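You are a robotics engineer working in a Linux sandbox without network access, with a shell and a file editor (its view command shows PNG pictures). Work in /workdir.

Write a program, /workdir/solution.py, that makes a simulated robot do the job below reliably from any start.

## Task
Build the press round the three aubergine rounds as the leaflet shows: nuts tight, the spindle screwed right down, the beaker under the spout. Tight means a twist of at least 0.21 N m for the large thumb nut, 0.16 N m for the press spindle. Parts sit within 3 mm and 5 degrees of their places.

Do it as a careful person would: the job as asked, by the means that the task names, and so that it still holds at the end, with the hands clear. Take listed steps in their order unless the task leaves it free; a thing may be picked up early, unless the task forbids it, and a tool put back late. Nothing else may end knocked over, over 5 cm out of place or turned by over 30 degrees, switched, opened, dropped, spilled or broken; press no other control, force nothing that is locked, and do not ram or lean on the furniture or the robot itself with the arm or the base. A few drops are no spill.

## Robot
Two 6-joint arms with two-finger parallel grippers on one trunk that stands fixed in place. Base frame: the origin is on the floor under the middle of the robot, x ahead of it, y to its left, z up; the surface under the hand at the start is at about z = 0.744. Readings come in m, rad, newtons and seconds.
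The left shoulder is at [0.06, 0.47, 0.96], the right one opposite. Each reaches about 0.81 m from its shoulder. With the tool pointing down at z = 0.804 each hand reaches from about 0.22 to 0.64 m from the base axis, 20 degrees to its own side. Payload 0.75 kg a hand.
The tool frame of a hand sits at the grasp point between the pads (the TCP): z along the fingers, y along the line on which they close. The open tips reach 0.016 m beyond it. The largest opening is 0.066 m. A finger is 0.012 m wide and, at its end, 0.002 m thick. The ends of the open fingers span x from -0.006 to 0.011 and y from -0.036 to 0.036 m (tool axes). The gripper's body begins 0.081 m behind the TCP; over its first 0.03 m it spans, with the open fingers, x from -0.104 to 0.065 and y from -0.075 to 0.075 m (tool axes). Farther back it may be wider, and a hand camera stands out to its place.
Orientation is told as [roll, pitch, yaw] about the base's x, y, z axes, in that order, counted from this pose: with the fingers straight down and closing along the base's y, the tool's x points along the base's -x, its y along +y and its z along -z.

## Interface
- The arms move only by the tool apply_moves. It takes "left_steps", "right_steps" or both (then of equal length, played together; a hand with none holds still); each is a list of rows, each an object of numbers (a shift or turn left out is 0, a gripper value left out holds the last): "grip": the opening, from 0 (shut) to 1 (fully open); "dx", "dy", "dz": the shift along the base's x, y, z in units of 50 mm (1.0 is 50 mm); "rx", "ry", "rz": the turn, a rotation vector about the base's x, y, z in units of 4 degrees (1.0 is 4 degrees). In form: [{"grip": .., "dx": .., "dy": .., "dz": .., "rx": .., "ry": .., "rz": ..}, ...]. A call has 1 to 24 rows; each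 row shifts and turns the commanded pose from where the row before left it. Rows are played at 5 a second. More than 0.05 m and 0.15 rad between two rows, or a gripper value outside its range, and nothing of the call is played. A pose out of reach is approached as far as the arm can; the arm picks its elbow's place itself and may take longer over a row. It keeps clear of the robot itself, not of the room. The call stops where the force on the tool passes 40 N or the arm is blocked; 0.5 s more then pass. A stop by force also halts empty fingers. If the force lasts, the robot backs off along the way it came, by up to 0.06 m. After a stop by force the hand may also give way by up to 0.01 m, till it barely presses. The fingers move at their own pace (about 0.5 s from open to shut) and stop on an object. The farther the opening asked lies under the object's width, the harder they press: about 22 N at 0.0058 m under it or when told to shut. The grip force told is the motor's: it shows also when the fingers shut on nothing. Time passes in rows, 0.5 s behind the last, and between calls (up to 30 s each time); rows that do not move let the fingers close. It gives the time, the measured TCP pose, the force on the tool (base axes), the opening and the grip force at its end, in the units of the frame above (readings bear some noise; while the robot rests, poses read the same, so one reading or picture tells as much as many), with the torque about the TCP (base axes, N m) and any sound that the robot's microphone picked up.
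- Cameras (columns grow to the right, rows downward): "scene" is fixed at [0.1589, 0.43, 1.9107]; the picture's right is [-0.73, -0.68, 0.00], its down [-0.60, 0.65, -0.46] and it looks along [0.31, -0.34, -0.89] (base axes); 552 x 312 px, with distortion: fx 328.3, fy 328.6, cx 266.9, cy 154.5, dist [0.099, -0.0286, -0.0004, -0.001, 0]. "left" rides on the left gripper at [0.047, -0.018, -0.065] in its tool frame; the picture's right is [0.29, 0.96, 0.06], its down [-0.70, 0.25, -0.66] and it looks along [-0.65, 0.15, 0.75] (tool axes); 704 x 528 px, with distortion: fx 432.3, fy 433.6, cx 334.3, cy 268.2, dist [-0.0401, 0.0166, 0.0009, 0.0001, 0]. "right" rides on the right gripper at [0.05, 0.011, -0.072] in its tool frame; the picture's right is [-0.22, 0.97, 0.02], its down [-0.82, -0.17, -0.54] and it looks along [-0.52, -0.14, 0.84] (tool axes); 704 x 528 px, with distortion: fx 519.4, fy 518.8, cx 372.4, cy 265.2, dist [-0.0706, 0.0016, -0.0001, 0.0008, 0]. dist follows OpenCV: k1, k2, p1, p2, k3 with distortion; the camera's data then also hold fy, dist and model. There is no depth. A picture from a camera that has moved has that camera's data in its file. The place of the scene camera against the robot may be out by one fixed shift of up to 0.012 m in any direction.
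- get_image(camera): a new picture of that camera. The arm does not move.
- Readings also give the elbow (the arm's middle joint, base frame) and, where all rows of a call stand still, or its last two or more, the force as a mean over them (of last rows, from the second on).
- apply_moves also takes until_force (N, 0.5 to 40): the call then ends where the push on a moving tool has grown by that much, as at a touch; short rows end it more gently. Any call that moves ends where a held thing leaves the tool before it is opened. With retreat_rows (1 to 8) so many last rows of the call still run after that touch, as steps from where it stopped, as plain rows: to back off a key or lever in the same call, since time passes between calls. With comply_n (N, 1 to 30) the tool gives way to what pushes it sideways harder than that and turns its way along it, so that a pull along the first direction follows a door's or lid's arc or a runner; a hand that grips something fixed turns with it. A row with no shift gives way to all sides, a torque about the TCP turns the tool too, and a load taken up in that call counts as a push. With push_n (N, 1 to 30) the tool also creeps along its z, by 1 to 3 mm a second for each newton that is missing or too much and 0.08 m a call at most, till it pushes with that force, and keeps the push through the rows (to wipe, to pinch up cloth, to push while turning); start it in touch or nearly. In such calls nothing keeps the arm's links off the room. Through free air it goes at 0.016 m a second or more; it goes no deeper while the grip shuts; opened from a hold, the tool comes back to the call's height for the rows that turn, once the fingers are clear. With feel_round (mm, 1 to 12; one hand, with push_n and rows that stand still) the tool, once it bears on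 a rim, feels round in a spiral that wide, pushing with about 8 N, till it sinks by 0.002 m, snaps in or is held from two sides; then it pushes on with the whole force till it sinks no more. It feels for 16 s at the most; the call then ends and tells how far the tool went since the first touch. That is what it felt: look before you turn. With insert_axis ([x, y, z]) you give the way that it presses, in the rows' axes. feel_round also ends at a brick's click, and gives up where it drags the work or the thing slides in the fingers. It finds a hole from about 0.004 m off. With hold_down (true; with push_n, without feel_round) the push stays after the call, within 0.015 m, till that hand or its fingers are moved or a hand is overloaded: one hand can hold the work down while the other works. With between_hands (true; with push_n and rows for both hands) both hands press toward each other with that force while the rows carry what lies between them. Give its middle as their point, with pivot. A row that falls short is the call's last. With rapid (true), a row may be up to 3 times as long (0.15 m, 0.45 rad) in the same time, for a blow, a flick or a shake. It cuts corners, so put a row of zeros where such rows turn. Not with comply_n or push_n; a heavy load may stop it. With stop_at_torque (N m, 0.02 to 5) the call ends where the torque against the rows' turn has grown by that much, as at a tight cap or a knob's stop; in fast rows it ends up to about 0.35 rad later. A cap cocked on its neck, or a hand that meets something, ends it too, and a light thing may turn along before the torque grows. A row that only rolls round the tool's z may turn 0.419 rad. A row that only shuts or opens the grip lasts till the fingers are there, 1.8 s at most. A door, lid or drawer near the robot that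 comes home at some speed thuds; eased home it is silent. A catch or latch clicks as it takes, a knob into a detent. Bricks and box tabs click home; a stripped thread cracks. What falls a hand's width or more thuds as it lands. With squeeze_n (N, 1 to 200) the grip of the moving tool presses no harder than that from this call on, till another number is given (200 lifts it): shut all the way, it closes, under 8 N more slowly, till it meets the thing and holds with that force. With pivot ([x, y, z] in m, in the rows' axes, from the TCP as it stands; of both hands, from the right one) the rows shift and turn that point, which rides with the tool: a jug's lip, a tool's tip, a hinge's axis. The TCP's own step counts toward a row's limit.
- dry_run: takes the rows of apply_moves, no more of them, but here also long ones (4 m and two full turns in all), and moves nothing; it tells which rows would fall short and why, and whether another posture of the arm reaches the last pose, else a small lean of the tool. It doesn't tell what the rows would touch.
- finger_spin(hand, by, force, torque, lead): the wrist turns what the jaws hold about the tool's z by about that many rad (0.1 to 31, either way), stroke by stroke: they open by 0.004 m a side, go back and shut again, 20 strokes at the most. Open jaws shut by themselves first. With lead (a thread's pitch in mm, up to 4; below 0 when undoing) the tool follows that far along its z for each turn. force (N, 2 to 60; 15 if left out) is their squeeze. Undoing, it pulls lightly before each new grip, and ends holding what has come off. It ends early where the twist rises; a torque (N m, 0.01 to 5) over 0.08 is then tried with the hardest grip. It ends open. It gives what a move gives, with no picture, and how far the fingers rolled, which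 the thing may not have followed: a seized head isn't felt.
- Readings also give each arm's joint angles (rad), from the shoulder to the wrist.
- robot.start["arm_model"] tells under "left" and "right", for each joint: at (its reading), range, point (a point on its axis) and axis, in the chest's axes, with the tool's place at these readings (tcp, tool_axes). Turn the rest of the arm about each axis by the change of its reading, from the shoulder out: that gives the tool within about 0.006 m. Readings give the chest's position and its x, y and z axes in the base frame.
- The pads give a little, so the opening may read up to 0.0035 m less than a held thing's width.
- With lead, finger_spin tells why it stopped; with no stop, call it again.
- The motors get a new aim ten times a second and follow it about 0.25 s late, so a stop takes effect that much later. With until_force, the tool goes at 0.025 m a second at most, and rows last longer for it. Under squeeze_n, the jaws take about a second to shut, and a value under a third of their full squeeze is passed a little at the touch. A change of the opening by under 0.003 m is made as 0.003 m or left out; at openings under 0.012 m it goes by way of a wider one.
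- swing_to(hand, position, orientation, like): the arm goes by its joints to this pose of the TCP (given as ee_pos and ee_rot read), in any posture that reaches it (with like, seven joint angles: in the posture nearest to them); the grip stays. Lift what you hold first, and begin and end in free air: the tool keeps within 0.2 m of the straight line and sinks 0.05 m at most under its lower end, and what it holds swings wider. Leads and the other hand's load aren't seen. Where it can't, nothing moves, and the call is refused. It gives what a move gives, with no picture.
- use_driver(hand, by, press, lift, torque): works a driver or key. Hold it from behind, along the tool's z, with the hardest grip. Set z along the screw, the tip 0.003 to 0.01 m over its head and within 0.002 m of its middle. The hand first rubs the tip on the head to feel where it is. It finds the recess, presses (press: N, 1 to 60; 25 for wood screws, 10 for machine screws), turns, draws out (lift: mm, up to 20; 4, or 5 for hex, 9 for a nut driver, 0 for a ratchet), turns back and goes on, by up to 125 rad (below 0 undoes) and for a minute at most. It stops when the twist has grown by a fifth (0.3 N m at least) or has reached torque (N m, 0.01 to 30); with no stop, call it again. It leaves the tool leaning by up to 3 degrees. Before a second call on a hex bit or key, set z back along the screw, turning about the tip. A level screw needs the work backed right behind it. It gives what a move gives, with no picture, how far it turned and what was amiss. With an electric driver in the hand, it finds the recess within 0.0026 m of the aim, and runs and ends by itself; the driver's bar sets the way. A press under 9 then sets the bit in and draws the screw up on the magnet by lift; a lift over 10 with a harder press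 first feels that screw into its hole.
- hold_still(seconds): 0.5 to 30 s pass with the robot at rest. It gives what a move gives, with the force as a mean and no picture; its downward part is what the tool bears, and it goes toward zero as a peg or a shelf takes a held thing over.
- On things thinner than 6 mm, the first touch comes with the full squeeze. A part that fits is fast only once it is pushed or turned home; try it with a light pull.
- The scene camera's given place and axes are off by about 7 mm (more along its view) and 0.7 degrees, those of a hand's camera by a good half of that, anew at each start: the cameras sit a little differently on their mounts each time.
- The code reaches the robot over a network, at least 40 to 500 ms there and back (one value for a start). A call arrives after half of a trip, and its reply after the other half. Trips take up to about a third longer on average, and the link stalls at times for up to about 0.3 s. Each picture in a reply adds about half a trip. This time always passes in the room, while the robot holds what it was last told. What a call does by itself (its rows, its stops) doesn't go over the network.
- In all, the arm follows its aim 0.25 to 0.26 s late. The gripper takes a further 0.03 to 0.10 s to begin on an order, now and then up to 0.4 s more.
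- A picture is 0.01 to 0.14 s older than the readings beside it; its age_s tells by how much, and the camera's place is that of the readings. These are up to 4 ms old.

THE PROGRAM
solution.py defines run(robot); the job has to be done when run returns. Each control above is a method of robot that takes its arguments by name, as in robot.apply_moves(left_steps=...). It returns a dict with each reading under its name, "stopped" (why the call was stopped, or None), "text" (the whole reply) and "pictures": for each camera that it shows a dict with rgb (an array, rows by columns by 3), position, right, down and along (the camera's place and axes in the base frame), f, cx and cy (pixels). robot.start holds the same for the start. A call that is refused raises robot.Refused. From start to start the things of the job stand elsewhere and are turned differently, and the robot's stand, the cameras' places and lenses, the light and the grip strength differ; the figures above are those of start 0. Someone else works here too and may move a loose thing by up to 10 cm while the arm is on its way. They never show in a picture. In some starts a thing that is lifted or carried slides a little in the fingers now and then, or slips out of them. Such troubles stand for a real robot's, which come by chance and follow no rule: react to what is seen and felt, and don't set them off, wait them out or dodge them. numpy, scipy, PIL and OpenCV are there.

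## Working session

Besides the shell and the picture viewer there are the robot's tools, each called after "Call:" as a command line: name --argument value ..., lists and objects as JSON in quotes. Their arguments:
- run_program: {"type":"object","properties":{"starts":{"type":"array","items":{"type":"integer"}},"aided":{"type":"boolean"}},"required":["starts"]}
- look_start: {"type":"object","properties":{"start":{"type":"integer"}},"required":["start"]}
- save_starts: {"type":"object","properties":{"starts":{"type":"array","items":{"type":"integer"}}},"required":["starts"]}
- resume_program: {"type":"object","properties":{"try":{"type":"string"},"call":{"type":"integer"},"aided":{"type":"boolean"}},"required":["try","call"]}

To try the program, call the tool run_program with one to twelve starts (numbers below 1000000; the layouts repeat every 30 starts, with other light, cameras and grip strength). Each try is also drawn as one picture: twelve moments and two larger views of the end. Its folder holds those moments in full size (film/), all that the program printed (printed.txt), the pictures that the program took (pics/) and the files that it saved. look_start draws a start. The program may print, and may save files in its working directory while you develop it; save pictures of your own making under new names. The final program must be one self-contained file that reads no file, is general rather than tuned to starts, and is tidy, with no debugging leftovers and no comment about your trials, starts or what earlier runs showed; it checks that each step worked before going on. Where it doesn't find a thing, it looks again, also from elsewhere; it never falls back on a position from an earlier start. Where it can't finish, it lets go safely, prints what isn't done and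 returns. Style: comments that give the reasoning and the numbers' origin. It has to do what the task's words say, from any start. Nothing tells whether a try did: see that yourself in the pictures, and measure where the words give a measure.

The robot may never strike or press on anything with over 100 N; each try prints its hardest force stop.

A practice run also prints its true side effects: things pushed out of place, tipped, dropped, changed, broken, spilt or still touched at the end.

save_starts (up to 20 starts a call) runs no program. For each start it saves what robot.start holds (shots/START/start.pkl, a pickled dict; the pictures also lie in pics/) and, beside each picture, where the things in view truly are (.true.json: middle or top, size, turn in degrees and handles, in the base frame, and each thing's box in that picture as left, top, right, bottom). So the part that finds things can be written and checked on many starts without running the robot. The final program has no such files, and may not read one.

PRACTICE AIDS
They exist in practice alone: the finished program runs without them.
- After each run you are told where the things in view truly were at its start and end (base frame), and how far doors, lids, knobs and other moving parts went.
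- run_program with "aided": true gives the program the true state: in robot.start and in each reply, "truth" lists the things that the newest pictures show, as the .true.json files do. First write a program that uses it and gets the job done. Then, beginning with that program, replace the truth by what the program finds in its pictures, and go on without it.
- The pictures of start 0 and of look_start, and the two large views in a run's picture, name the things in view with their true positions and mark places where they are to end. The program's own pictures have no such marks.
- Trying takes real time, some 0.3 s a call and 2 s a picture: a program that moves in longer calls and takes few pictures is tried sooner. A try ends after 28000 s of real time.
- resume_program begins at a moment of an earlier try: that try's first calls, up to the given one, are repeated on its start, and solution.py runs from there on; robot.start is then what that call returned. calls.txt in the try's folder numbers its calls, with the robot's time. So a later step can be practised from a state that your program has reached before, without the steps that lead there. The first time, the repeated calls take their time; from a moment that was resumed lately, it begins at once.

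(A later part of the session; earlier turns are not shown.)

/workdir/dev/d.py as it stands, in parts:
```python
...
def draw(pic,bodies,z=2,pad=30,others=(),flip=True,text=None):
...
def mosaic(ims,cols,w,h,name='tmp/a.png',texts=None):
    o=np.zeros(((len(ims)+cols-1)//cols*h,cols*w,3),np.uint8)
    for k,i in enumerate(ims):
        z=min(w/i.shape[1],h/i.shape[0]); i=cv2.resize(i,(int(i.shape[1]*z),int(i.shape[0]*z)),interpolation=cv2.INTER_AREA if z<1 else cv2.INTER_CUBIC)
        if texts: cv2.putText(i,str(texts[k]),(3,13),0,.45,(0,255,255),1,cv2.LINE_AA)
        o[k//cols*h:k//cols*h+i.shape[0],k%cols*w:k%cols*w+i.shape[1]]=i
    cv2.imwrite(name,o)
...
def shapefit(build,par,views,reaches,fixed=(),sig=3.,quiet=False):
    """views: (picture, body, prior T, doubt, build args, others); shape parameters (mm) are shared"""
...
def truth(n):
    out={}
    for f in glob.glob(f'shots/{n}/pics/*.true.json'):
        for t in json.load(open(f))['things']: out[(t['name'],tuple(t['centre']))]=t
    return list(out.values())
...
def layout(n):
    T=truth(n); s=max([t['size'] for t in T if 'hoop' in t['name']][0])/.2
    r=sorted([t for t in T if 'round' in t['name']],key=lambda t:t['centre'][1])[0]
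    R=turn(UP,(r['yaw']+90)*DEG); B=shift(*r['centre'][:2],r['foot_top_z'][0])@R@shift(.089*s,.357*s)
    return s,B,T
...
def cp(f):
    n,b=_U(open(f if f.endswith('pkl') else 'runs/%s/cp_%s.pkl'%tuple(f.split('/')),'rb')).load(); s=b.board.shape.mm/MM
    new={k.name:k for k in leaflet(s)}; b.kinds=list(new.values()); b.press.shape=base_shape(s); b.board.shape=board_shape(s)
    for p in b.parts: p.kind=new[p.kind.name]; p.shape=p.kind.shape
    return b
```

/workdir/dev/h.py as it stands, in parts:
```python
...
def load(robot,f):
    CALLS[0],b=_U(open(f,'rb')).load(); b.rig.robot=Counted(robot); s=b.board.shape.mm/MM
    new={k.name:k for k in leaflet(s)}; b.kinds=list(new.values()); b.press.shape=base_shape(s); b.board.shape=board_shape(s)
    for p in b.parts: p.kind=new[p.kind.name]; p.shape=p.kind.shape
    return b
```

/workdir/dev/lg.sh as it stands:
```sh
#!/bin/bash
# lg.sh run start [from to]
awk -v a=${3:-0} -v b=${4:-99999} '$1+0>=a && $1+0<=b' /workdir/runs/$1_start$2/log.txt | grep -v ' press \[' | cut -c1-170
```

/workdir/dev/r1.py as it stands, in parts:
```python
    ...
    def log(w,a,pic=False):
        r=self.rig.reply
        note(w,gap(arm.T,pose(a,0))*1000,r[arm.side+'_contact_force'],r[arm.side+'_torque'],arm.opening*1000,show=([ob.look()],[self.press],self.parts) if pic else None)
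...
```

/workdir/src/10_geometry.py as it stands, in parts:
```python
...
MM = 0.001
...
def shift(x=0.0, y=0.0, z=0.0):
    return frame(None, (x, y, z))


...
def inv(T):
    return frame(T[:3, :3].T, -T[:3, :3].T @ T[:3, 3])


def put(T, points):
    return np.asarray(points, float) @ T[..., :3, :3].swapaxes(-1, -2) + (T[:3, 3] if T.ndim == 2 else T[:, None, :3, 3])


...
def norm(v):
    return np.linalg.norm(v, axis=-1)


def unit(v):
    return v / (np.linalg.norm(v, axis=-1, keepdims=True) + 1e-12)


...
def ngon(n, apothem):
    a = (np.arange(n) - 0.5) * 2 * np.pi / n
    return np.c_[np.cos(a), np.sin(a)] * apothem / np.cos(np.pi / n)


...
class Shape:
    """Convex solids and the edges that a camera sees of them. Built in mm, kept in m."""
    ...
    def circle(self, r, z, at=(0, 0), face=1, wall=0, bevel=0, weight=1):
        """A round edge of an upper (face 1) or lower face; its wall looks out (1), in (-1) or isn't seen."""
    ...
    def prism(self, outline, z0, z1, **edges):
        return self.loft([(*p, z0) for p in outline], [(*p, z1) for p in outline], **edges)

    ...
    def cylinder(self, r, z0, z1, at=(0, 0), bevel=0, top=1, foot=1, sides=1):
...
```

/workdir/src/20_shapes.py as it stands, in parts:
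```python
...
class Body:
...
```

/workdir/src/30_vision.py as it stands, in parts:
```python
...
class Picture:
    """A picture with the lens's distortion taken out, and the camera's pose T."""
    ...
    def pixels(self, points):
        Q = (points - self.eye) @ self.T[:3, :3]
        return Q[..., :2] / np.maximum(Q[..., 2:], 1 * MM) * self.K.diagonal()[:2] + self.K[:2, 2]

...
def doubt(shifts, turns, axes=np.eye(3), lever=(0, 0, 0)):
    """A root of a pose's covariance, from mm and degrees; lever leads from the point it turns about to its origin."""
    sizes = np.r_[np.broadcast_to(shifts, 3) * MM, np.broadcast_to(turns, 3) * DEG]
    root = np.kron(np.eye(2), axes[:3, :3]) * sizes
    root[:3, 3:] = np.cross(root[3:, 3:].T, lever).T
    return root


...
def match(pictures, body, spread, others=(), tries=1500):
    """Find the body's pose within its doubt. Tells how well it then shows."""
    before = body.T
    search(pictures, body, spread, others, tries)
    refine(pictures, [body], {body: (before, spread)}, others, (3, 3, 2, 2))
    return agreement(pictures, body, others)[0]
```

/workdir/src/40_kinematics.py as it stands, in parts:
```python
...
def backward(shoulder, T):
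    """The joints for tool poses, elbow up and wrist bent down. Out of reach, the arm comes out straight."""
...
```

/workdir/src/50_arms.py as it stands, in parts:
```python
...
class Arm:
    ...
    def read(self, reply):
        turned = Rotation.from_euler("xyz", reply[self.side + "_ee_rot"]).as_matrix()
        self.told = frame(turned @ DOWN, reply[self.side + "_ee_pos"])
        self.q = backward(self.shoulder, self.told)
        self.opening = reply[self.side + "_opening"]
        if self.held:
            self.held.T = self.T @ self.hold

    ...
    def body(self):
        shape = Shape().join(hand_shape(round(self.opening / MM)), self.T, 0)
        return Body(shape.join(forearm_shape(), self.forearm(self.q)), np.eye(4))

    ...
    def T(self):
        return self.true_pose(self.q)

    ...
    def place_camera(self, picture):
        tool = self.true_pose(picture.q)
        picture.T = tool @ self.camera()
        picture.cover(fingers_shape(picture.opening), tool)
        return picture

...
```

Call:
run_program --starts '[0,22,3]' --aided true

```text
start 0: the program ran to its end; ended at 386 s after 194 calls; force stops 0; side effects: ap base was pushed out of place; the hand isn't clear of ap nut; picture: runs/020_start0/film.png
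truly, at the start (base frame, m): aubergine round middle [0.483, -0.12, 0.764], turned -15.0 degrees; aubergine round middle [0.494, -0.216, 0.764], turned -85.0 degrees; aubergine round middle [0.502, -0.3, 0.764], turned -85.0 degrees; post sleeve middle [0.552, -0.322, 0.779], turned 158.0 degrees; post sleeve middle [0.656, -0.395, 0.768], turned 140.0 degrees; press hoop middle [0.688, -0.216, 0.762], turned -90.0 degrees; press stave middle [0.455, 0.201, 0.803], turned 95.0 degrees; press stave middle [0.45, 0.257, 0.803], turned 95.0 degrees; press stave middle [0.42, 0.312, 0.803], turned 110.0 degrees; press stave middle [0.44, 0.37, 0.803], turned -85.0 degrees; press stave middle [0.496, 0.212, 0.803], turned 90.0 degrees; press stave middle [0.54, 0.253, 0.803], turned 114.0 degrees; press stave middle [0.508, 0.319, 0.803], turned 92.0 degrees; press stave middle [0.525, 0.376, 0.803], turned 103.0 degrees; pressing plate middle [0.571, -0.185, 0.774], turned 66.0 degrees; press crossbar middle [0.614, 0.328, 0.763], turned -85.0 degrees
truly, at the end (base frame, m): aubergine round middle [0.481, -0.12, 0.764], turned -15.0 degrees; aubergine round middle [0.492, -0.216, 0.764], turned -85.0 degrees; aubergine round middle [0.5, -0.3, 0.764], turned -85.0 degrees; post sleeve middle [0.55, -0.322, 0.779], turned 158.0 degrees; post sleeve middle [0.656, -0.395, 0.768], turned 140.0 degrees; press hoop middle [0.686, -0.216, 0.762], turned -90.0 degrees; press stave middle [0.453, 0.201, 0.803], turned 95.0 degrees; press stave middle [0.448, 0.257, 0.803], turned 95.0 degrees; press stave middle [0.418, 0.312, 0.803], turned 110.0 degrees; press stave middle [0.437, 0.37, 0.803], turned -85.0 degrees; press stave middle [0.494, 0.212, 0.803], turned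 90.0 degrees; press stave middle [0.538, 0.253, 0.803], turned 114.0 degrees; press stave middle [0.506, 0.319, 0.803], turned 92.0 degrees; press stave middle [0.523, 0.376, 0.803], turned 103.0 degrees; pressing plate middle [0.569, -0.184, 0.774], turned 66.0 degrees; press crossbar middle [0.47, 0.05, 0.942], turned 106.0 degrees
RuntimeError('experiment over')

start 22: the program ran to its end; ended at 381 s after 189 calls; force stops 0; side effects: ap base was pushed out of place; ap nut is still touched; picture: runs/020_start22/film.png
truly, at the start (base frame, m): aubergine round middle [0.424, -0.011, 0.766], turned 153.0 degrees; aubergine round middle [0.453, -0.091, 0.766], turned -83.0 degrees; aubergine round middle [0.463, -0.176, 0.766], turned -83.0 degrees; post sleeve middle [0.597, -0.274, 0.757], turned 9.0 degrees; post sleeve middle [0.664, -0.26, 0.769], turned 176.0 degrees; press hoop middle [0.696, -0.13, 0.764], turned 76.0 degrees; press stave middle [0.402, 0.328, 0.804], turned 97.0 degrees; press stave middle [0.396, 0.384, 0.804], turned 97.0 degrees; press stave middle [0.389, 0.441, 0.804], turned 97.0 degrees; press stave middle [0.382, 0.497, 0.804], turned -83.0 degrees; press stave middle [0.466, 0.335, 0.804], turned 97.0 degrees; press stave middle [0.46, 0.392, 0.804], turned 97.0 degrees; press stave middle [0.428, 0.449, 0.804], turned 93.0 degrees; press stave middle [0.427, 0.495, 0.804], turned 97.0 degrees; pressing plate middle [0.543, -0.06, 0.776], turned 167.0 degrees; press crossbar middle [0.532, 0.422, 0.765], turned -73.0 degrees
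truly, at the end (base frame, m): aubergine round middle [0.424, -0.011, 0.765], turned 153.0 degrees; aubergine round middle [0.452, -0.092, 0.766], turned -83.0 degrees; aubergine round middle [0.462, -0.176, 0.766], turned -83.0 degrees; post sleeve middle [0.597, -0.274, 0.757], turned 9.0 degrees; post sleeve middle [0.664, -0.26, 0.769], turned 176.0 degrees; press hoop middle [0.696, -0.131, 0.764], turned 76.0 degrees; press stave middle [0.402, 0.328, 0.804], turned 97.0 degrees; press stave middle [0.395, 0.384, 0.804], turned 97.0 degrees; press stave middle [0.388, 0.441, 0.804], turned 97.0 degrees; press stave middle [0.382, 0.497, 0.804], turned -83.0 degrees; press stave middle [0.466, 0.335, 0.804], turned 97.0 degrees; press stave middle [0.459, 0.392, 0.804], turned 97.0 degrees; press stave middle [0.427, 0.449, 0.804], turned 93.0 degrees; press stave middle [0.427, 0.494, 0.804], turned 97.0 degrees; pressing plate middle [0.542, -0.061, 0.776], turned 167.0 degrees; press crossbar middle [0.423, 0.172, 0.945], turned -73.0 degrees
RuntimeError('experiment over')

start 3: the program ran to its end; ended at 395 s after 194 calls; force stops 0; side effects: ap base was pushed out of place; the hand isn't clear of ap nut; picture: runs/020_start3/film.png
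truly, at the start (base frame, m): aubergine round middle [0.445, -0.079, 0.75], turned -20.0 degrees; aubergine round middle [0.475, -0.165, 0.75], turned -86.0 degrees; aubergine round middle [0.481, -0.249, 0.75], turned -86.0 degrees; post sleeve middle [0.522, -0.29, 0.765], turned 12.0 degrees; post sleeve middle [0.574, -0.366, 0.742], turned -1.0 degrees; press hoop middle [0.698, -0.244, 0.748], turned 83.0 degrees; press stave middle [0.445, 0.252, 0.788], turned 94.0 degrees; press stave middle [0.441, 0.308, 0.788], turned 94.0 degrees; press stave middle [0.417, 0.342, 0.788], turned 99.0 degrees; press stave middle [0.433, 0.42, 0.788], turned -86.0 degrees; press stave middle [0.484, 0.257, 0.788], turned 88.0 degrees; press stave middle [0.504, 0.313, 0.788], turned 96.0 degrees; press stave middle [0.5, 0.369, 0.788], turned 94.0 degrees; press stave middle [0.497, 0.425, 0.788], turned 94.0 degrees; pressing plate middle [0.58, -0.158, 0.76], turned 32.0 degrees; press crossbar middle [0.587, 0.352, 0.749], turned 68.0 degrees
truly, at the end (base frame, m): aubergine round middle [0.444, -0.079, 0.75], turned -20.0 degrees; aubergine round middle [0.475, -0.165, 0.75], turned -86.0 degrees; aubergine round middle [0.481, -0.249, 0.75], turned -86.0 degrees; post sleeve middle [0.522, -0.29, 0.765], turned 12.0 degrees; post sleeve middle [0.574, -0.366, 0.742], turned -1.0 degrees; press hoop middle [0.697, -0.244, 0.748], turned 83.0 degrees; press stave middle [0.444, 0.252, 0.788], turned 94.0 degrees; press stave middle [0.44, 0.308, 0.788], turned 94.0 degrees; press stave middle [0.416, 0.342, 0.788], turned 99.0 degrees; press stave middle [0.432, 0.42, 0.788], turned -86.0 degrees; press stave middle [0.483, 0.257, 0.788], turned 88.0 degrees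; press stave middle [0.503, 0.313, 0.788], turned 96.0 degrees; press stave middle [0.5, 0.369, 0.788], turned 94.0 degrees; press stave middle [0.496, 0.425, 0.788], turned 94.0 degrees; pressing plate middle [0.579, -0.158, 0.76], turned 32.0 degrees; press crossbar middle [0.457, 0.099, 0.927], turned 106.0 degrees
RuntimeError('experiment over')
```

```bash
cd /workdir && dev/lg.sh 020 0 70; dev/lg.sh 020 22 140 | head -50
```

```text
70 206s slid [-99.74   5.54   0.   -68.99   9.43  -0.  ] [-104.38    3.36   -0.18  -71.51    9.98   -0.22] [([14.4, -10.5, -8.9], 0.0147), ([17.5, 12.1, -9.2], 0.0147)] 
71 210s slid [-103.64    5.5     0.    -71.17    9.82   -0.  ] [-104.38    3.36   -0.18  -71.51    9.98   -0.22] [([15.5, -9.6, -11.1], 0.0147), ([15.5, 11.4, -7.6], 0.01
72 214s slid [-103.74    5.59    0.    -70.94    9.97   -0.  ] [-104.38    3.36   -0.18  -71.51    9.98   -0.22] [([3.0, -6.0, -7.6], 0.0147), ([-15.4, -12.0, 5.4], 0.014
82 238s CHECKPOINT slid 
89 255s followed crossbar [0.77] [-2.26  0.78  0.5   2.7  13.62  0.19] v0089.jpg
92 262s plan crossbar left 3.119 30.040 [ 0.   -0.26 -0.97] [-0.03  0.26 -0.97] False 
93 262s glance 0.748 167.000 
94 264s at grasp [-0.18 -0.65 -0.61  0.27  5.13  2.15] 
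95 267s gripped 29.900 30.040 [-0.28  0.06 -2.31  0.4   3.16 -0.24] 
104 313s followed crossbar [0.68] [-0.74  0.92  1.25 -6.55 13.8   2.93] v0104.jpg
114 333s followed crossbar [0.7] [-0.22 -0.34 -0.13 -1.33 -4.18  0.36] v0114.jpg
115 339s peck [0. 0.] [ 1.04 -0.01 -5.33] [ 22.  -20.8   1.9] 
116 342s placed [-0.17  0.46 -0.73  0.48 -1.14 -4.47] 
124 358s followed crossbar [0.73] [-0.41  0.17  0.31 -1.62 -2.64 -4.92] v0124.jpg
124 358s checked 0.558 0.333 
124 358s CHECKPOINT crossbar0 
131 373s followed thumb nut [0.65] [-1.61  0.13 -0.34 -0.22 -0.14 -7.86] v0131.jpg
135 380s plan thumb nut left 2.014 29.102 [ 0.5   0.   -0.87] [ 0.42 -0.27 -0.87] False 
136 380s glance 0.701 100.200 
138 383s at grasp [-0.43  0.35  0.23  1.49  3.34 -3.42] 
139 384s gripped 28.100 29.102 [ 0.97  0.38  1.01  0.77 -2.2   0.14] 
147 412s followed thumb nut [0.4  0.37 0.34] [-0.47  0.59 -2.55  0.14  1.31 -1.8 ] v0147.jpg
148 414s CHECKPOINT mouth 
148 414s range [45, -45] [ 0.36 -0.34 -0.87] 
154 425s down [ 0.4  -0.87 -4.01 -1.2   0.18  6.34] [ 0.4 -2.1  4.8] [0.28 0.3  0.18] 28.100 v0154.jpg
156 434s turned [ 0.05  0.17 -5.79 -4.13  1.52  1.34] [-12.9   6.1  -3.2] [-0.06 -0.33  0.13] 27.100 v0156.jpg
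157 438s pulled [ 0.41 -0.32  0.78 -1.14 -6.31  0.61] [ 0.2  0.1 -7.6] [-0.23 -0.27  0.19] 27.100 
158 442s pushed [ 0.14 -0.02 -6.4   2.86 -1.17 -2.19] [ 2.1 -2.5  5.7] [ 0.24  0.29 -0.18] 27.100 
161 448s back [ 0.21 -0.06 -4.31  0.4  -2.88 -1.58] [-8.2 10.3 -3.3] [-0.28 -0.06 -0.15] 35.200 v0161.jpg
163 457s turned [ 0.15 -0.52 -4.82 -4.11 -5.37  5.38] [-12.    7.6  -2.1] [-0.03 -0.33  0.15] 0.000 
165 467s back [ 0.1   0.24 -4.21  1.25 -0.88 -3.11] [-8.7 11.3 -2.6] [-0.3  -0.05 -0.17] 8.000 
167 476s turned [-0.03 -1.42 -4.82 -8.04 -7.01 10.46] [-11.2   6.6  -1. ] [-0.03 -0.32  0.16] 0.000 
169 488s back [ 0.22  0.04 -4.01 -4.7  -3.85  2.41] [-6.8 10.7 -2.8] [-0.3  -0.06 -0.15] 8.000 
172 499s turned [ 0.27 -1.82 -4.82 -6.07 -5.32  6.39] [-11.4   5.9  -0.6] [-0.05 -0.35  0.18] 0.000 v0172.jpg
174 511s back [ 1.4  -0.17 -4.1  -1.32  2.18 -0.71] [-6.9 11.6 -1.6] [-0.27 -0.05 -0.16] 8.000 
176 525s turned [-1.14 -0.74 -4.59 -7.05  1.59  5.36] [-12.8   7.9   0.1] [-0.03 -0.28  0.11] 0.000 
177 528s pulled [-0.71  0.87  0.4   4.97  3.15 -1.97] [ 0.3 -0.2 -7.6] [-0.27 -0.25  0.19] 0.000 
178 530s pushed [-0.86 -0.53 -4.8   2.96  3.19 -1.76] [ 4.7 -0.9 10.7] [ 0.32  0.3  -0.17] 0.000 
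180 542s back [-0.79 -0.46 -3.91  4.72 -2.93 -2.07] [-8.8 11.1 -2.5] [-0.28 -0.08 -0.16] 8.000 
182 553s turned [-1.04 -1.33 -4.61 -6.12 -4.47  2.89] [-11.5   5.3  -0.4] [-0.07 -0.28  0.1 ] 0.000 
184 562s back [ 0.1   0.25 -4.21  3.06 -2.9   3.93] [-6.8 10.6 -1.5] [-0.28 -0.14 -0.15] 8.000 
186 578s turned [-1.23 -2.33 -4.6  -7.09 -1.86  1.36] [-10.8   4.9  -1. ] [-0.06 -0.34  0.16] 0.000 
188 587s back [ 0.11  0.24 -3.91 -7.3  -2.83  0.89] [-6.4 11.6 -1.2] [-0.26 -0.08 -0.16] 8.000 
191 603s turned [ -1.12  -2.33  -4.8  -13.06  -1.79   7.45] [-12.9   6.8   1.8] [-0.09 -0.25  0.15] 0.000 v0191.jpg
193 616s back [ 1.3  -0.56 -4.2   1.29  0.15  0.83] [-5.5 10.8 -0.8] [-0.29 -0.13 -0.13] 7.800 
194 617s Traceback (most recent call last):
194 617s CHECKPOINT end 
144 424s followed thumb nut [0.32 0.34 0.31] [   0.73   -0.     -2.87    8.19  -11.77 -112.97] v0144.jpg
146 428s CHECKPOINT mouth 
146 428s range [45, -45] [ 0.09 -0.08 -0.99] 
149 436s down [ 0.04 -0.19 -4.34 -0.56 -3.28  7.19] [ 2.  -0.1  4.9] [0.27 0.29 0.  ] 27.300 v0149.jpg
151 446s turned [ 0.2   0.24 -7.48  0.16 -4.56  1.08] [-12.6   5.1  -4.3] [-0.05 -0.3   0.07] 27.300 v0151.jpg
152 449s pulled [ 0.5  -0.07 -4.11  0.24 -2.53 -2.62] [-0.2  0.2 -7.8] [-0.15 -0.41  0.03] 27.300 
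153 452s pushed [ 0.49  0.03 -9.67  0.79 -4.52  5.82] [ 1.2 -0.1  4.5] [ 0.2   0.33 -0.08] 27.300 
156 458s back [ 0.81 -1.01 -6.84 -2.3  -3.41  2.74] [-11.2   7.5  -4.2] [-0.29 -0.28  0.  ] 35.400 v0156.jpg
158 471s turned [-1.05 -2.07 -6.89 -6.95 -5.39  0.92] [-13.4   5.   -1.2] [-0.07 -0.41  0.08] 0.000 
160 486s back [-0.45  0.89 -6.78 -4.09  0.41 -2.31] [-11.7   8.6  -4.3] [-0.28 -0.25 -0.04] 8.100 
162 499s turned [ 0.07 -1.81 -7.89  1.32 -2.5   5.92] [-12.    4.2  -3. ] [-0.08 -0.4   0.03] 0.000 
164 512s back [-0.06 -0.38 -6.69  1.56  1.01 -1.71] [-9.4  8.9 -4.4] [-0.3  -0.28 -0.04] 8.100 
167 527s turned [-0.34 -0.96 -7.86 -5.76 -7.25  3.01] [-12.6   4.3   0.1] [-0.07 -0.41  0.1 ] 0.000 v0167.jpg
169 541s back [ 1.44  0.73 -6.82 -1.76 -4.34 -0.29] [-9.6  7.6 -0.3] [-0.25 -0.27 -0.05] 8.100 
171 553s turned [-0.85 -1.77 -7.58 -6.39 -5.4   7.83] [-12.2   5.2   2.4] [-0.01 -0.42  0.05] 0.000 
172 557s pulled [-0.78  0.24 -2.93  3.39  0.76  3.31] [-2.9  0.4 -8.1] [-0.25 -0.31  0.04] 0.000 
173 560s pushed [-0.42 -0.3  -7.14 -2.15  7.13  3.98] [ 3.1 -2.1 17.2] [ 0.38  0.35 -0.04] 0.000 
175 575s back [ 1.44  0.88 -6.87  0.5  -8.09 -0.3 ] [-7.9  8.6 -1.4] [-0.26 -0.29 -0.03] 8.100 
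177 587s turned [-1.05 -1.74 -7.94 -6.4  -1.34  2.43] [-11.8   6.    4. ] [ 0.02 -0.39  0.07] 0.000 
179 600s back [ 0.74  0.52 -6.72 -2.11 -4.39  3.67] [-8.4  7.4  0.7] [-0.26 -0.28 -0.02] 8.100 
181 613s turned [ -3.61  -5.06  -7.03 -11.06   4.11  -2.2 ] [-12.1   3.6   6.1] [-0.05 -0.42  0.09] 0.000 
183 628s back [ 0.55  0.42 -6.96  1.86 -0.94 -1.82] [-7.2  8.2  0.9] [-0.27 -0.29 -0.04] 8.100 
186 642s turned [-3.82 -5.59 -7.01 -9.42  3.23  1.95] [-11.9   3.9   6. ] [-0.03 -0.33  0.1 ] 0.000 v0186.jpg
188 655s back [ 0.42 -0.62 -6.94  1.62 -2.97  2.08] [-7.   8.   3.1] [-0.26 -0.24 -0.04] 8.100 
189 658s Traceback (most recent call last):
189 658s CHECKPOINT end 
```

```bash
cd /workdir && cat dev/vw.py; python dev/vw.py 020 0:154 0:156 0:161 0:172 22:149 22:151 22:156 22:167; grep -h nut runs/020_start0/truth.txt | tail -5 | cut -c1-300
```

```text
#!/usr/bin/env python
# vw.py run start:call ... -> tmp/a.png
import sys,cv2,numpy as np
run=sys.argv[1]; ims=[]
for a in sys.argv[2:]:
    s,n=a.split(':'); im=cv2.imread(f'/workdir/runs/{run}_start{s}/v{int(n):04d}.jpg')
    for k in range(im.shape[1]//704):
        i=im[:,k*704:k*704+704].copy(); cv2.putText(i,a,(5,25),0,.8,(0,255,255),2); ims.append(i)
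c=3 if len(ims)>4 or len(ims)==3 else 2
ims+=[ims[0]*0]*(-len(ims)%c)
o=np.vstack([np.hstack(ims[i:i+c]) for i in range(0,len(ims),c)]); z=min(1,1500/o.shape[1])
cv2.imwrite('/workdir/tmp/a.png',cv2.resize(o,None,fx=z,fy=z,interpolation=cv2.INTER_AREA))
```

View /workdir/tmp/a.png

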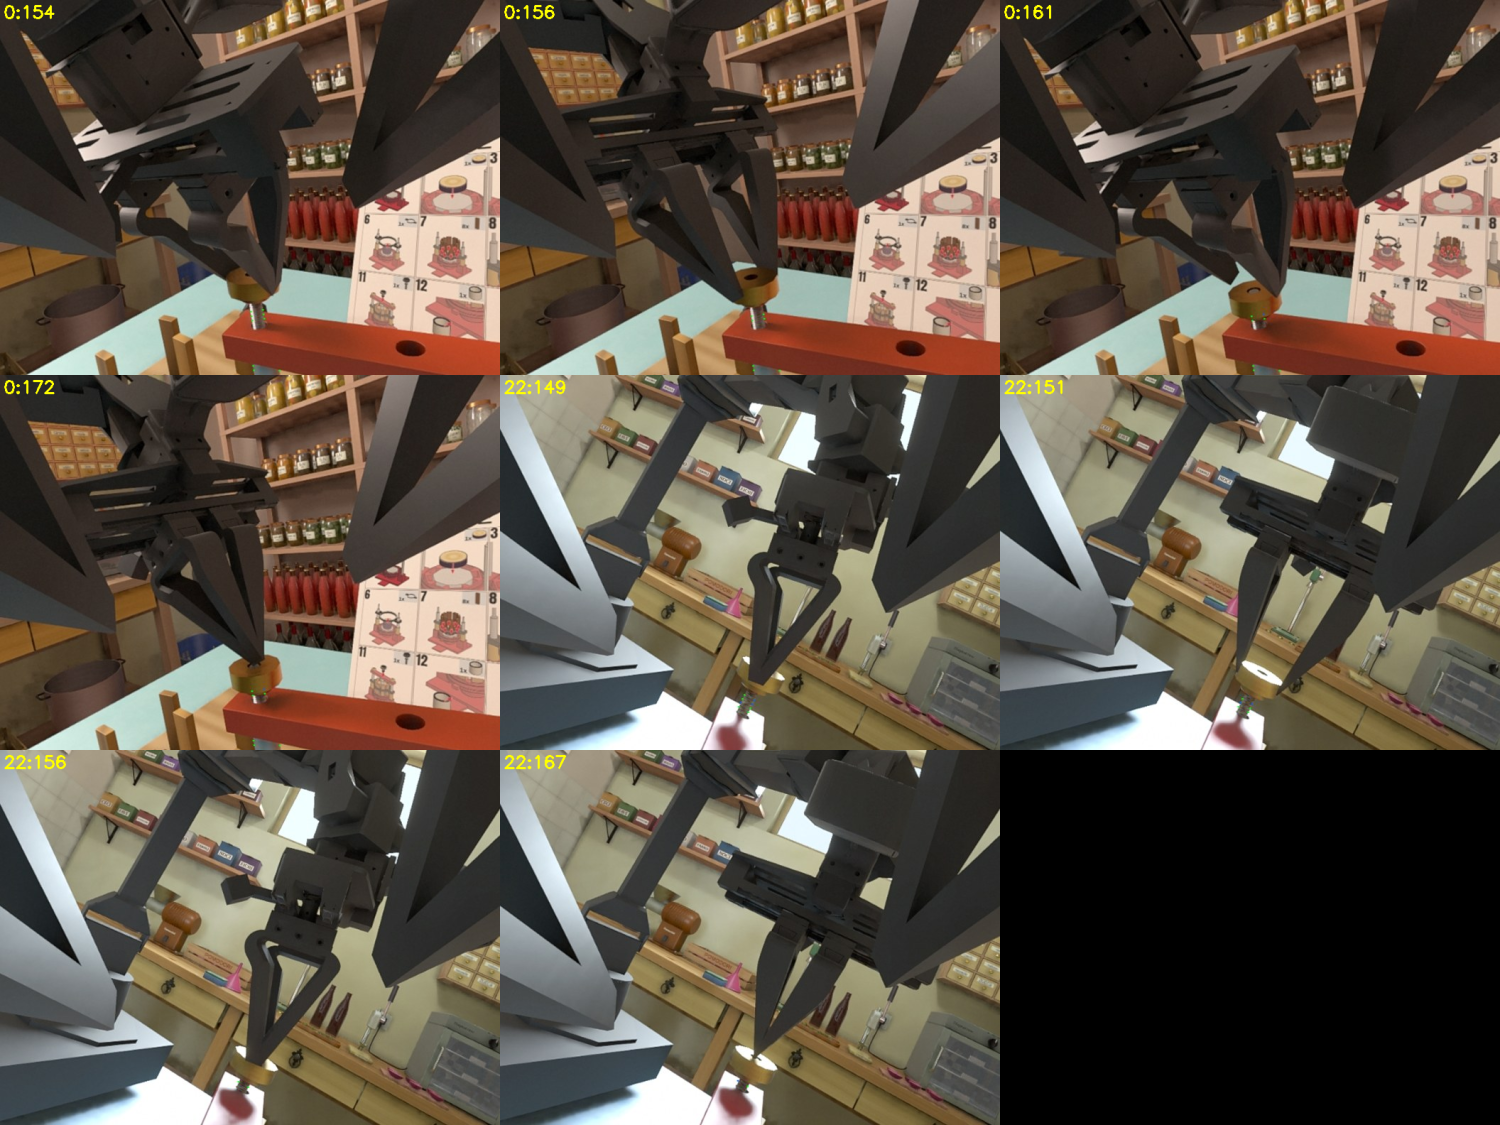

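```bash
cd /workdir && ls runs/020_start0/pics | tail -22 | tr '\n' ' '; ls runs/020_start0; cat runs/020_start0/pics/$(ls runs/020_start0/pics | grep json | tail -1) | head -c 600; sed -n 140,150p runs/020_start0/calls.txt | cut -c1-120; python - <<'P'
exec(open('dev/d.py').read())
for n in range(30):
    s=layout(n)[0]
    for t in truth(n):
        if any(k in t['name'] for k in('nut','spindle','beaker')) and n<12: print(n,t['name'],np.array(t['size'])/s*1000)
P
```

```text
157_left.json 157_left.png 159_left.json 159_left.png 165_left.json 165_left.png 174_right.json 174_right.png 176_right.json 176_right.png 177_left.json 177_left.png 184_right.json 184_right.png 187_right.json 187_right.png 192_right.json 192_right.png 204_right.json 204_right.png 225_right.json 225_right.png calls.txt
cp_crossbar0.pkl
cp_end.pkl
cp_mouth.pkl
cp_slid.pkl
cp_survey.pkl
film
film.png
log.txt
pics
printed.txt
solution.py
trace.txt
truth.txt
v0089.jpg
v0104.jpg
v0114.jpg
v0124.jpg
v0131.jpg
v0147.jpg
v0154.jpg
v0156.jpg
v0161.jpg
v0172.jpg
v0191.jpg
{"position": [0.3158, -0.0222, 1.0537], "right": [-0.7513, 0.6543, 0.0867], "down": [0.1558, 0.0482, 0.9866], "along": [0.6413, 0.7547, -0.1382], "f": 519.4, "cx": 372.4, "cy": 265.2, "fy": 518.8, "dist": [-0.0706, 0.0016, -0.0001, 0.0008, 0], "model": "radial", "age_s": 0.032}140 282.8 s apply_moves
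141 287.3 s apply_moves
142 292.7 s apply_moves
143 293.9 s apply_moves
144 293.9 s get_image
145 298.1 s apply_moves
146 298.2 s get_image
147 298.3 s get_image
148 299.8 s apply_moves
149 301.9 s apply_moves
150 302.9 s apply_moves
```

```bash
cd /workdir && cat >> dev/d.py <<'P'
def took(run):
    calls=[int(l.split()[0]) for l in open(f'runs/{run}/calls.txt') if 'get_image' in l]
    files=sorted([f for f in glob.glob(f'runs/{run}/pics/*.png') if not os.path.basename(f).startswith('000')],key=lambda f:int(os.path.basename(f).split('_')[0]))
    return dict(zip(calls[::-1],files[::-1]))
def getpic(run,b,call,opening=.066):
    f=took(run)[call]; p=Picture({**json.load(open(f[:-3]+'json')),'rgb':cv2.imread(f)[...,::-1]})
    arm=b.rig.left if 'left' in f else b.rig.right
    p.arm,p.q,p.opening=arm,backward(arm.shoulder,p.T@inv(arm.told_mount)),opening
    return arm.place_camera(p)
P
python - <<'P'
exec(open('dev/d.py').read())
views=[]
for n in (0,22,3):
    run=f'020_start{n}'; b=cp(run+'/crossbar0'); m=cp(run+'/mouth'); s=b.press.shape.mm/MM
    i=m.parts.index(m.rig.left.held); nut=b.parts[i]
    c=[int(l.split()[0]) for l in open(f'runs/{run}/log.txt') if 'followed thumb' in l][0]
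    cs=sorted(k for k in took(run) if k<=c)[-2:]
    P=[getpic(run,b,k) for k in cs]; print(match(P,nut,doubt(2,.5)))
    views.append((P,nut,nut.T,doubt(3,(.3,.3,10)),(s,),[]))
def build(p,s): return Shape(s,1).prism(ngon(12,p.a),0,p.h,sides=0).circle(p.r,p.h)
print(shapefit(build,dict(a=15,h=15,r=4),views,(6,5,4,3,2,2)))
mosaic([draw(p,[v[1]],4,15) for v in views for p in v[0]],3,480,400)
P
```

```text
0.542253431629526
0.5424384021168783
0.5152125988246279
a=15.53, h=14.70, r=4.17
[0.8025 0.8086 0.7778 0.8176 0.8025 0.8457]
```

View /workdir/tmp/a.png

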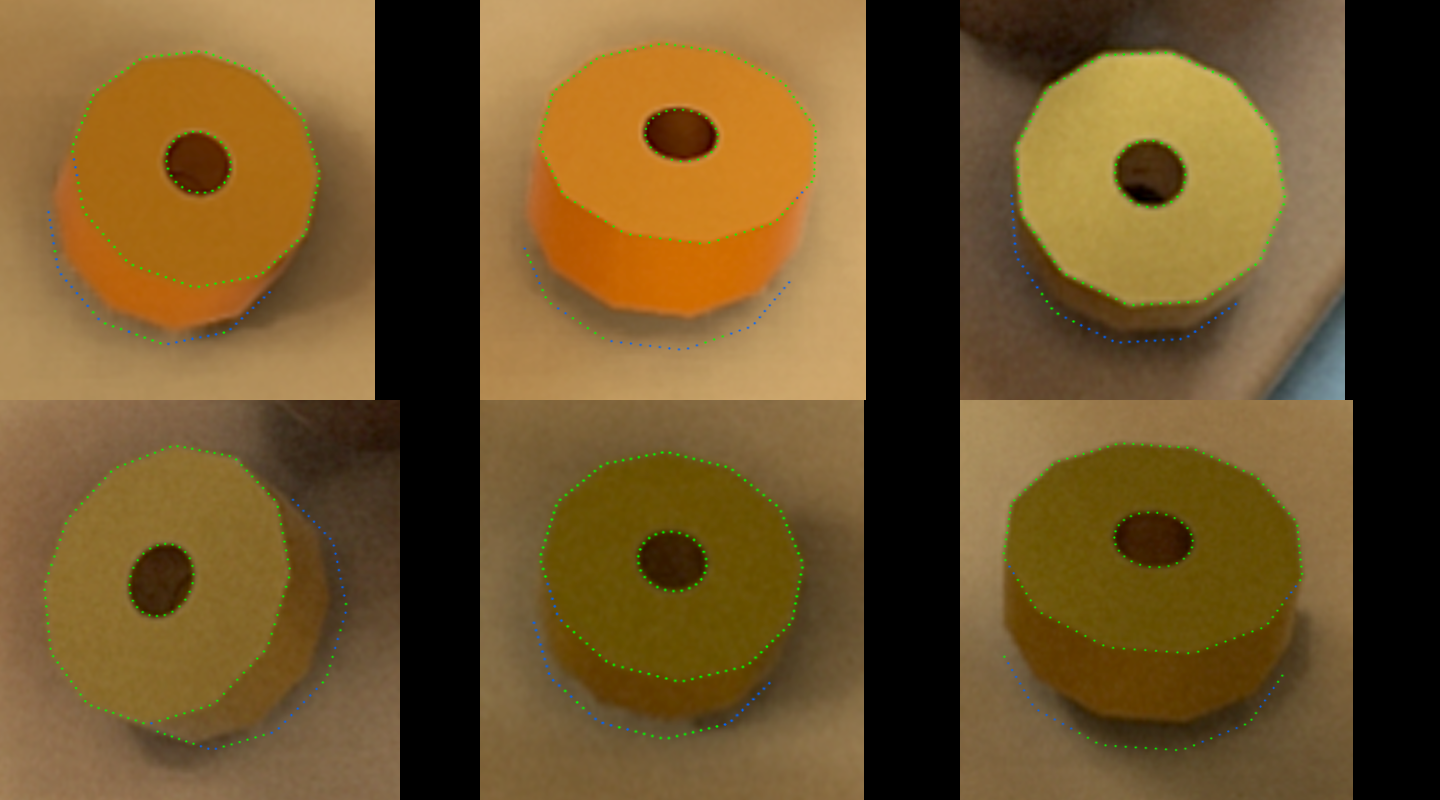

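```bash
cd /workdir && python - <<'P'
exec(open('dev/d.py').read())
ims=[];tx=[]
for n in (0,22,3):
    run=f'020_start{n}'; b=cp(run+'/mouth'); s=b.press.shape.mm/MM
    c=[int(l.split()[0]) for l in open(f'runs/{run}/log.txt') if 'followed thumb' in l][1]
    K=sorted(took(run)); i=K.index(c)
    for k in [K[i-2],K[i-1],K[i+1],K[i+3]]:
        p=getpic(run,b,k); pt=put(b.press.T@b.pl,[0,0,.02]); u=p.pixels(pt); z=190/(.03*p.K[0,0]/norm(p.eye-pt))
        im=cv2.warpAffine(p.rgb[...,::-1],np.array([[-z,0,190+z*u[0]],[0,-z,190+z*u[1]]]),(380,380),flags=cv2.INTER_CUBIC)
        ims.append((255*(im/255.)**.7).astype(np.uint8)); tx.append(f'{n}:{k} {np.degrees(np.arcsin(unit(p.eye-pt)[2])):.0f}')
mosaic(ims,4,350,350,texts=tx)
P
```

```text
(no output)
```

View /workdir/tmp/a.png

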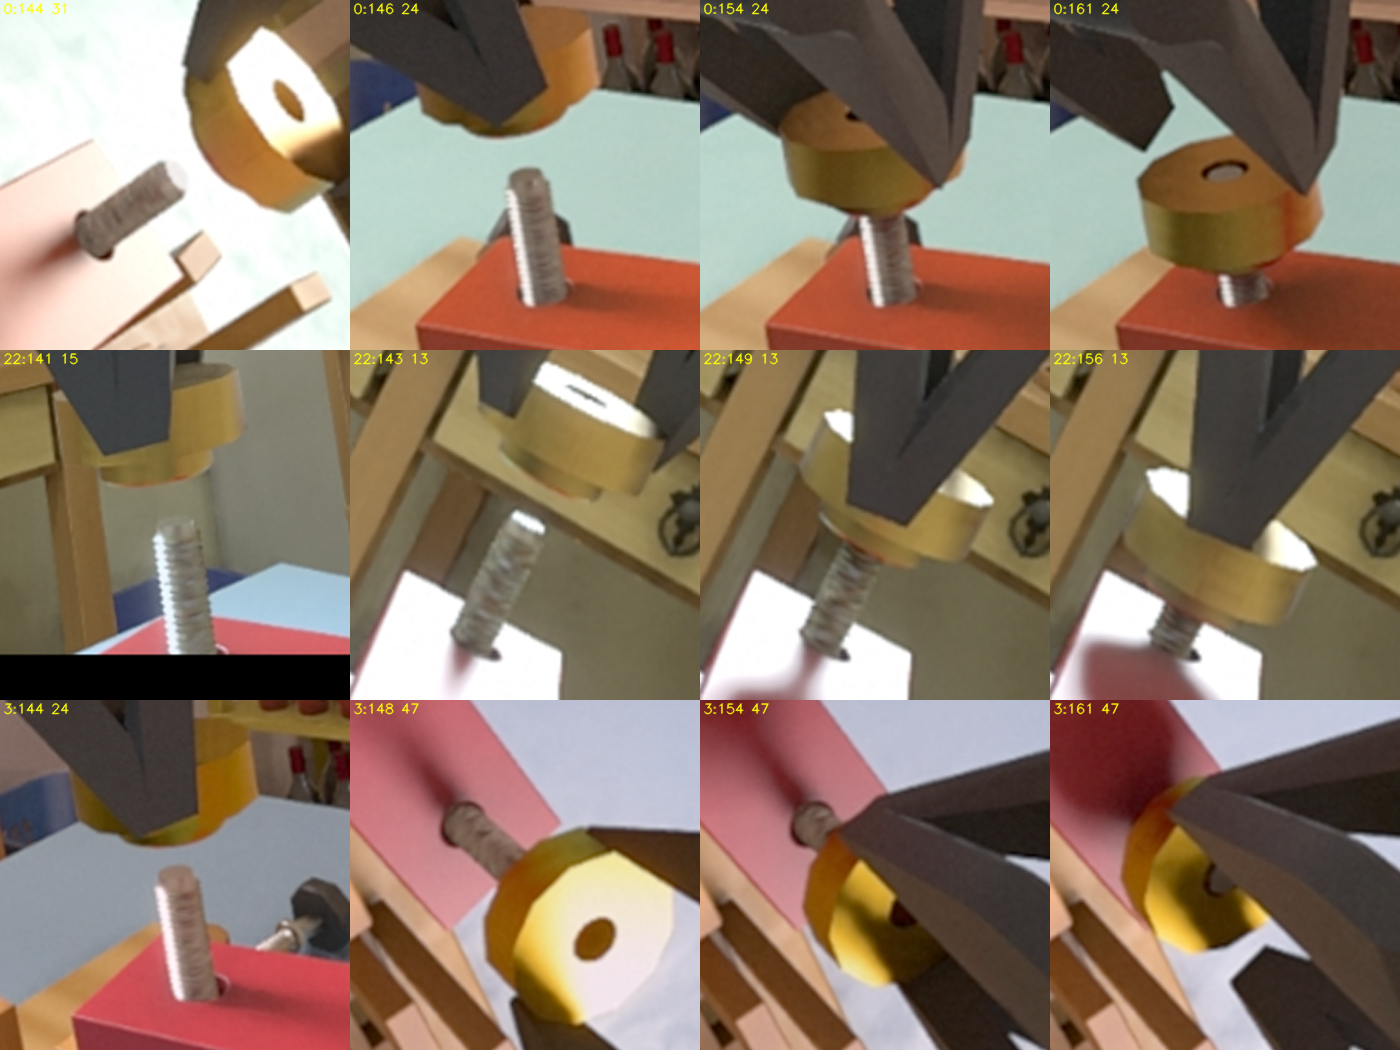

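```bash
cd /workdir && python - <<'P'
exec(open('dev/d.py').read())
from types import SimpleNamespace as NS
views=[]; par=dict(a=15.5,h=16,r=4.2,c=9.5,d=5)
def build(p,s): return Shape(s,1).prism(ngon(12,p.a),p.d,p.h,sides=0).circle(p.r,p.h).cylinder(p.c,0,p.d,top=0)
ref=[]
for n in (0,22,3):
    run=f'020_start{n}'; b=cp(run+'/crossbar0'); m=cp(run+'/mouth'); s=b.press.shape.mm/MM; sh=build(NS(**par),s)
    i=m.parts.index(m.rig.left.held); nut=Body(sh,b.parts[i].T)
    c=[int(l.split()[0]) for l in open(f'runs/{run}/log.txt') if 'followed thumb' in l]
    K=sorted(took(run)); i=K.index(c[0]); P=[getpic(run,b,k) for k in K[i-1:i+1]]; print(match(P,nut,doubt(2,.5)))
    views.append((P,nut,nut.T,doubt(3,(.3,.3,10)),(s,),[])); ref.append(b.board.T)
    i=K.index(c[1]); P=[getpic(run,b,k) for k in K[i-2:i]]; nut=Body(sh,shift(z=.004)@m.rig.left.held.T); oth=[m.press]; print(match(P,nut,doubt(2,(1,1,10)),oth,5000))
    views.append((P,nut,nut.T,doubt(3,(2,2,10)),(s,),oth)); ref.append(m.press.T@m.pl)
    P=[getpic(run,b,k) for k in K[i+3:i+5]]; nut=Body(sh,shift(z=.007)@m.press.T@m.pl); print(match(P,nut,doubt((.3,.3,2),(1,1,10)),oth,5000))
    views.append((P,nut,nut.T,doubt((.3,.3,2),(2,2,10)),(s,),oth)); ref.append(m.press.T@m.pl)
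print(shapefit(build,par,views,(6,5,4,3,2,2)))
for v,r in zip(views,ref): print((inv(r)@v[1].T)[:3,3]*1000,v[1].T[:3,2])
P
```

```text
0.6588746282690688
0.3366031197553362
0.30834427095463635
0.6283158294581475
0.2919046879247644
0.2867181492197674
0.6259496081076555
0.32122209290517284
0.42674853047444
a=15.53, h=14.86, r=4.14, c=9.28, d=4.86
[0.9882 0.9756 0.7354 0.4715 0.7288 0.8588 0.9568 0.9882 0.6195 0.804  0.6821 0.8923 0.9568 0.9691 0.5    0.8706 0.7039 0.9211]
[136.4725 206.747   -1.6402] [ 0.0008 -0.0016  1.    ]
[ 0.7045  1.057  30.3492] [-0.0169 -0.      0.9999]
[ 0.1883 -0.0697  6.8144] [0.0007 0.0076 1.    ]
[166.0272 306.144   -1.841 ] [ 0.0023 -0.0003  1.    ]
[-0.1924  2.1633 28.4485] [-0.0059 -0.0055  1.    ]
[ 0.2543 -0.0254  7.3451] [ 0.0012 -0.0087  1.    ]
[122.2696 210.6074  -1.3665] [-0.0009 -0.0009  1.    ]
[ 0.3176 -0.7244 28.504 ] [ 0.0051 -0.0018  1.    ]
[0.2677 0.2191 5.4778] [0.0093 0.0048 0.9999]
```

```bash
cd /workdir && python - <<'P'
exec(open('dev/d.py').read())
from types import SimpleNamespace as NS
views=[]; par=dict(a=15.5,h=14,r=4.2,c=9.5,d=4)
def build(p,s): return Shape(s,1).prism(ngon(12,p.a),p.d,p.h,sides=0).circle(p.r,p.h).cylinder(p.c,0,p.d,top=0)
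for n in (0,22,3):
    run=f'020_start{n}'; m=b=cp(run+'/mouth'); s=b.press.shape.mm/MM; sh=build(NS(**par),s)
    c=[int(l.split()[0]) for l in open(f'runs/{run}/log.txt') if 'followed thumb' in l]
    K=sorted(took(run))
    i=K.index(c[1]); oth=[m.press,m.rig.left.body()]
    for k in K[i-2:i]:
        P=[getpic(run,b,k)]; nut=Body(sh,shift(z=.006)@m.rig.left.held.T);  print(match(P,nut,doubt(1.5,(1,1,10)),oth,5000))
        views.append((P,nut,nut.T,doubt(3,(2,2,10)),(s,),oth))
print(shapefit(build,par,views,(6,5,4,3,2,2),fixed=('a',)))
mosaic([draw(p,[v[1]],4,15,v[5]) for v in views for p in v[0]],3,400,330)
P
grep -h -i "nut" runs/*/truth.txt shots/*/pics/*.true.json | head -3 | cut -c1-300
```

```text
0.591026254379161
0.46111542180694426
0.3401084098562815
0.5290133187685067
0.5220840223099739
0.6865895875142982
h=14.72, r=3.97, c=9.25, d=4.78
[0.8667 0.9273 0.8195 0.9514 0.9589 0.965 ]
```

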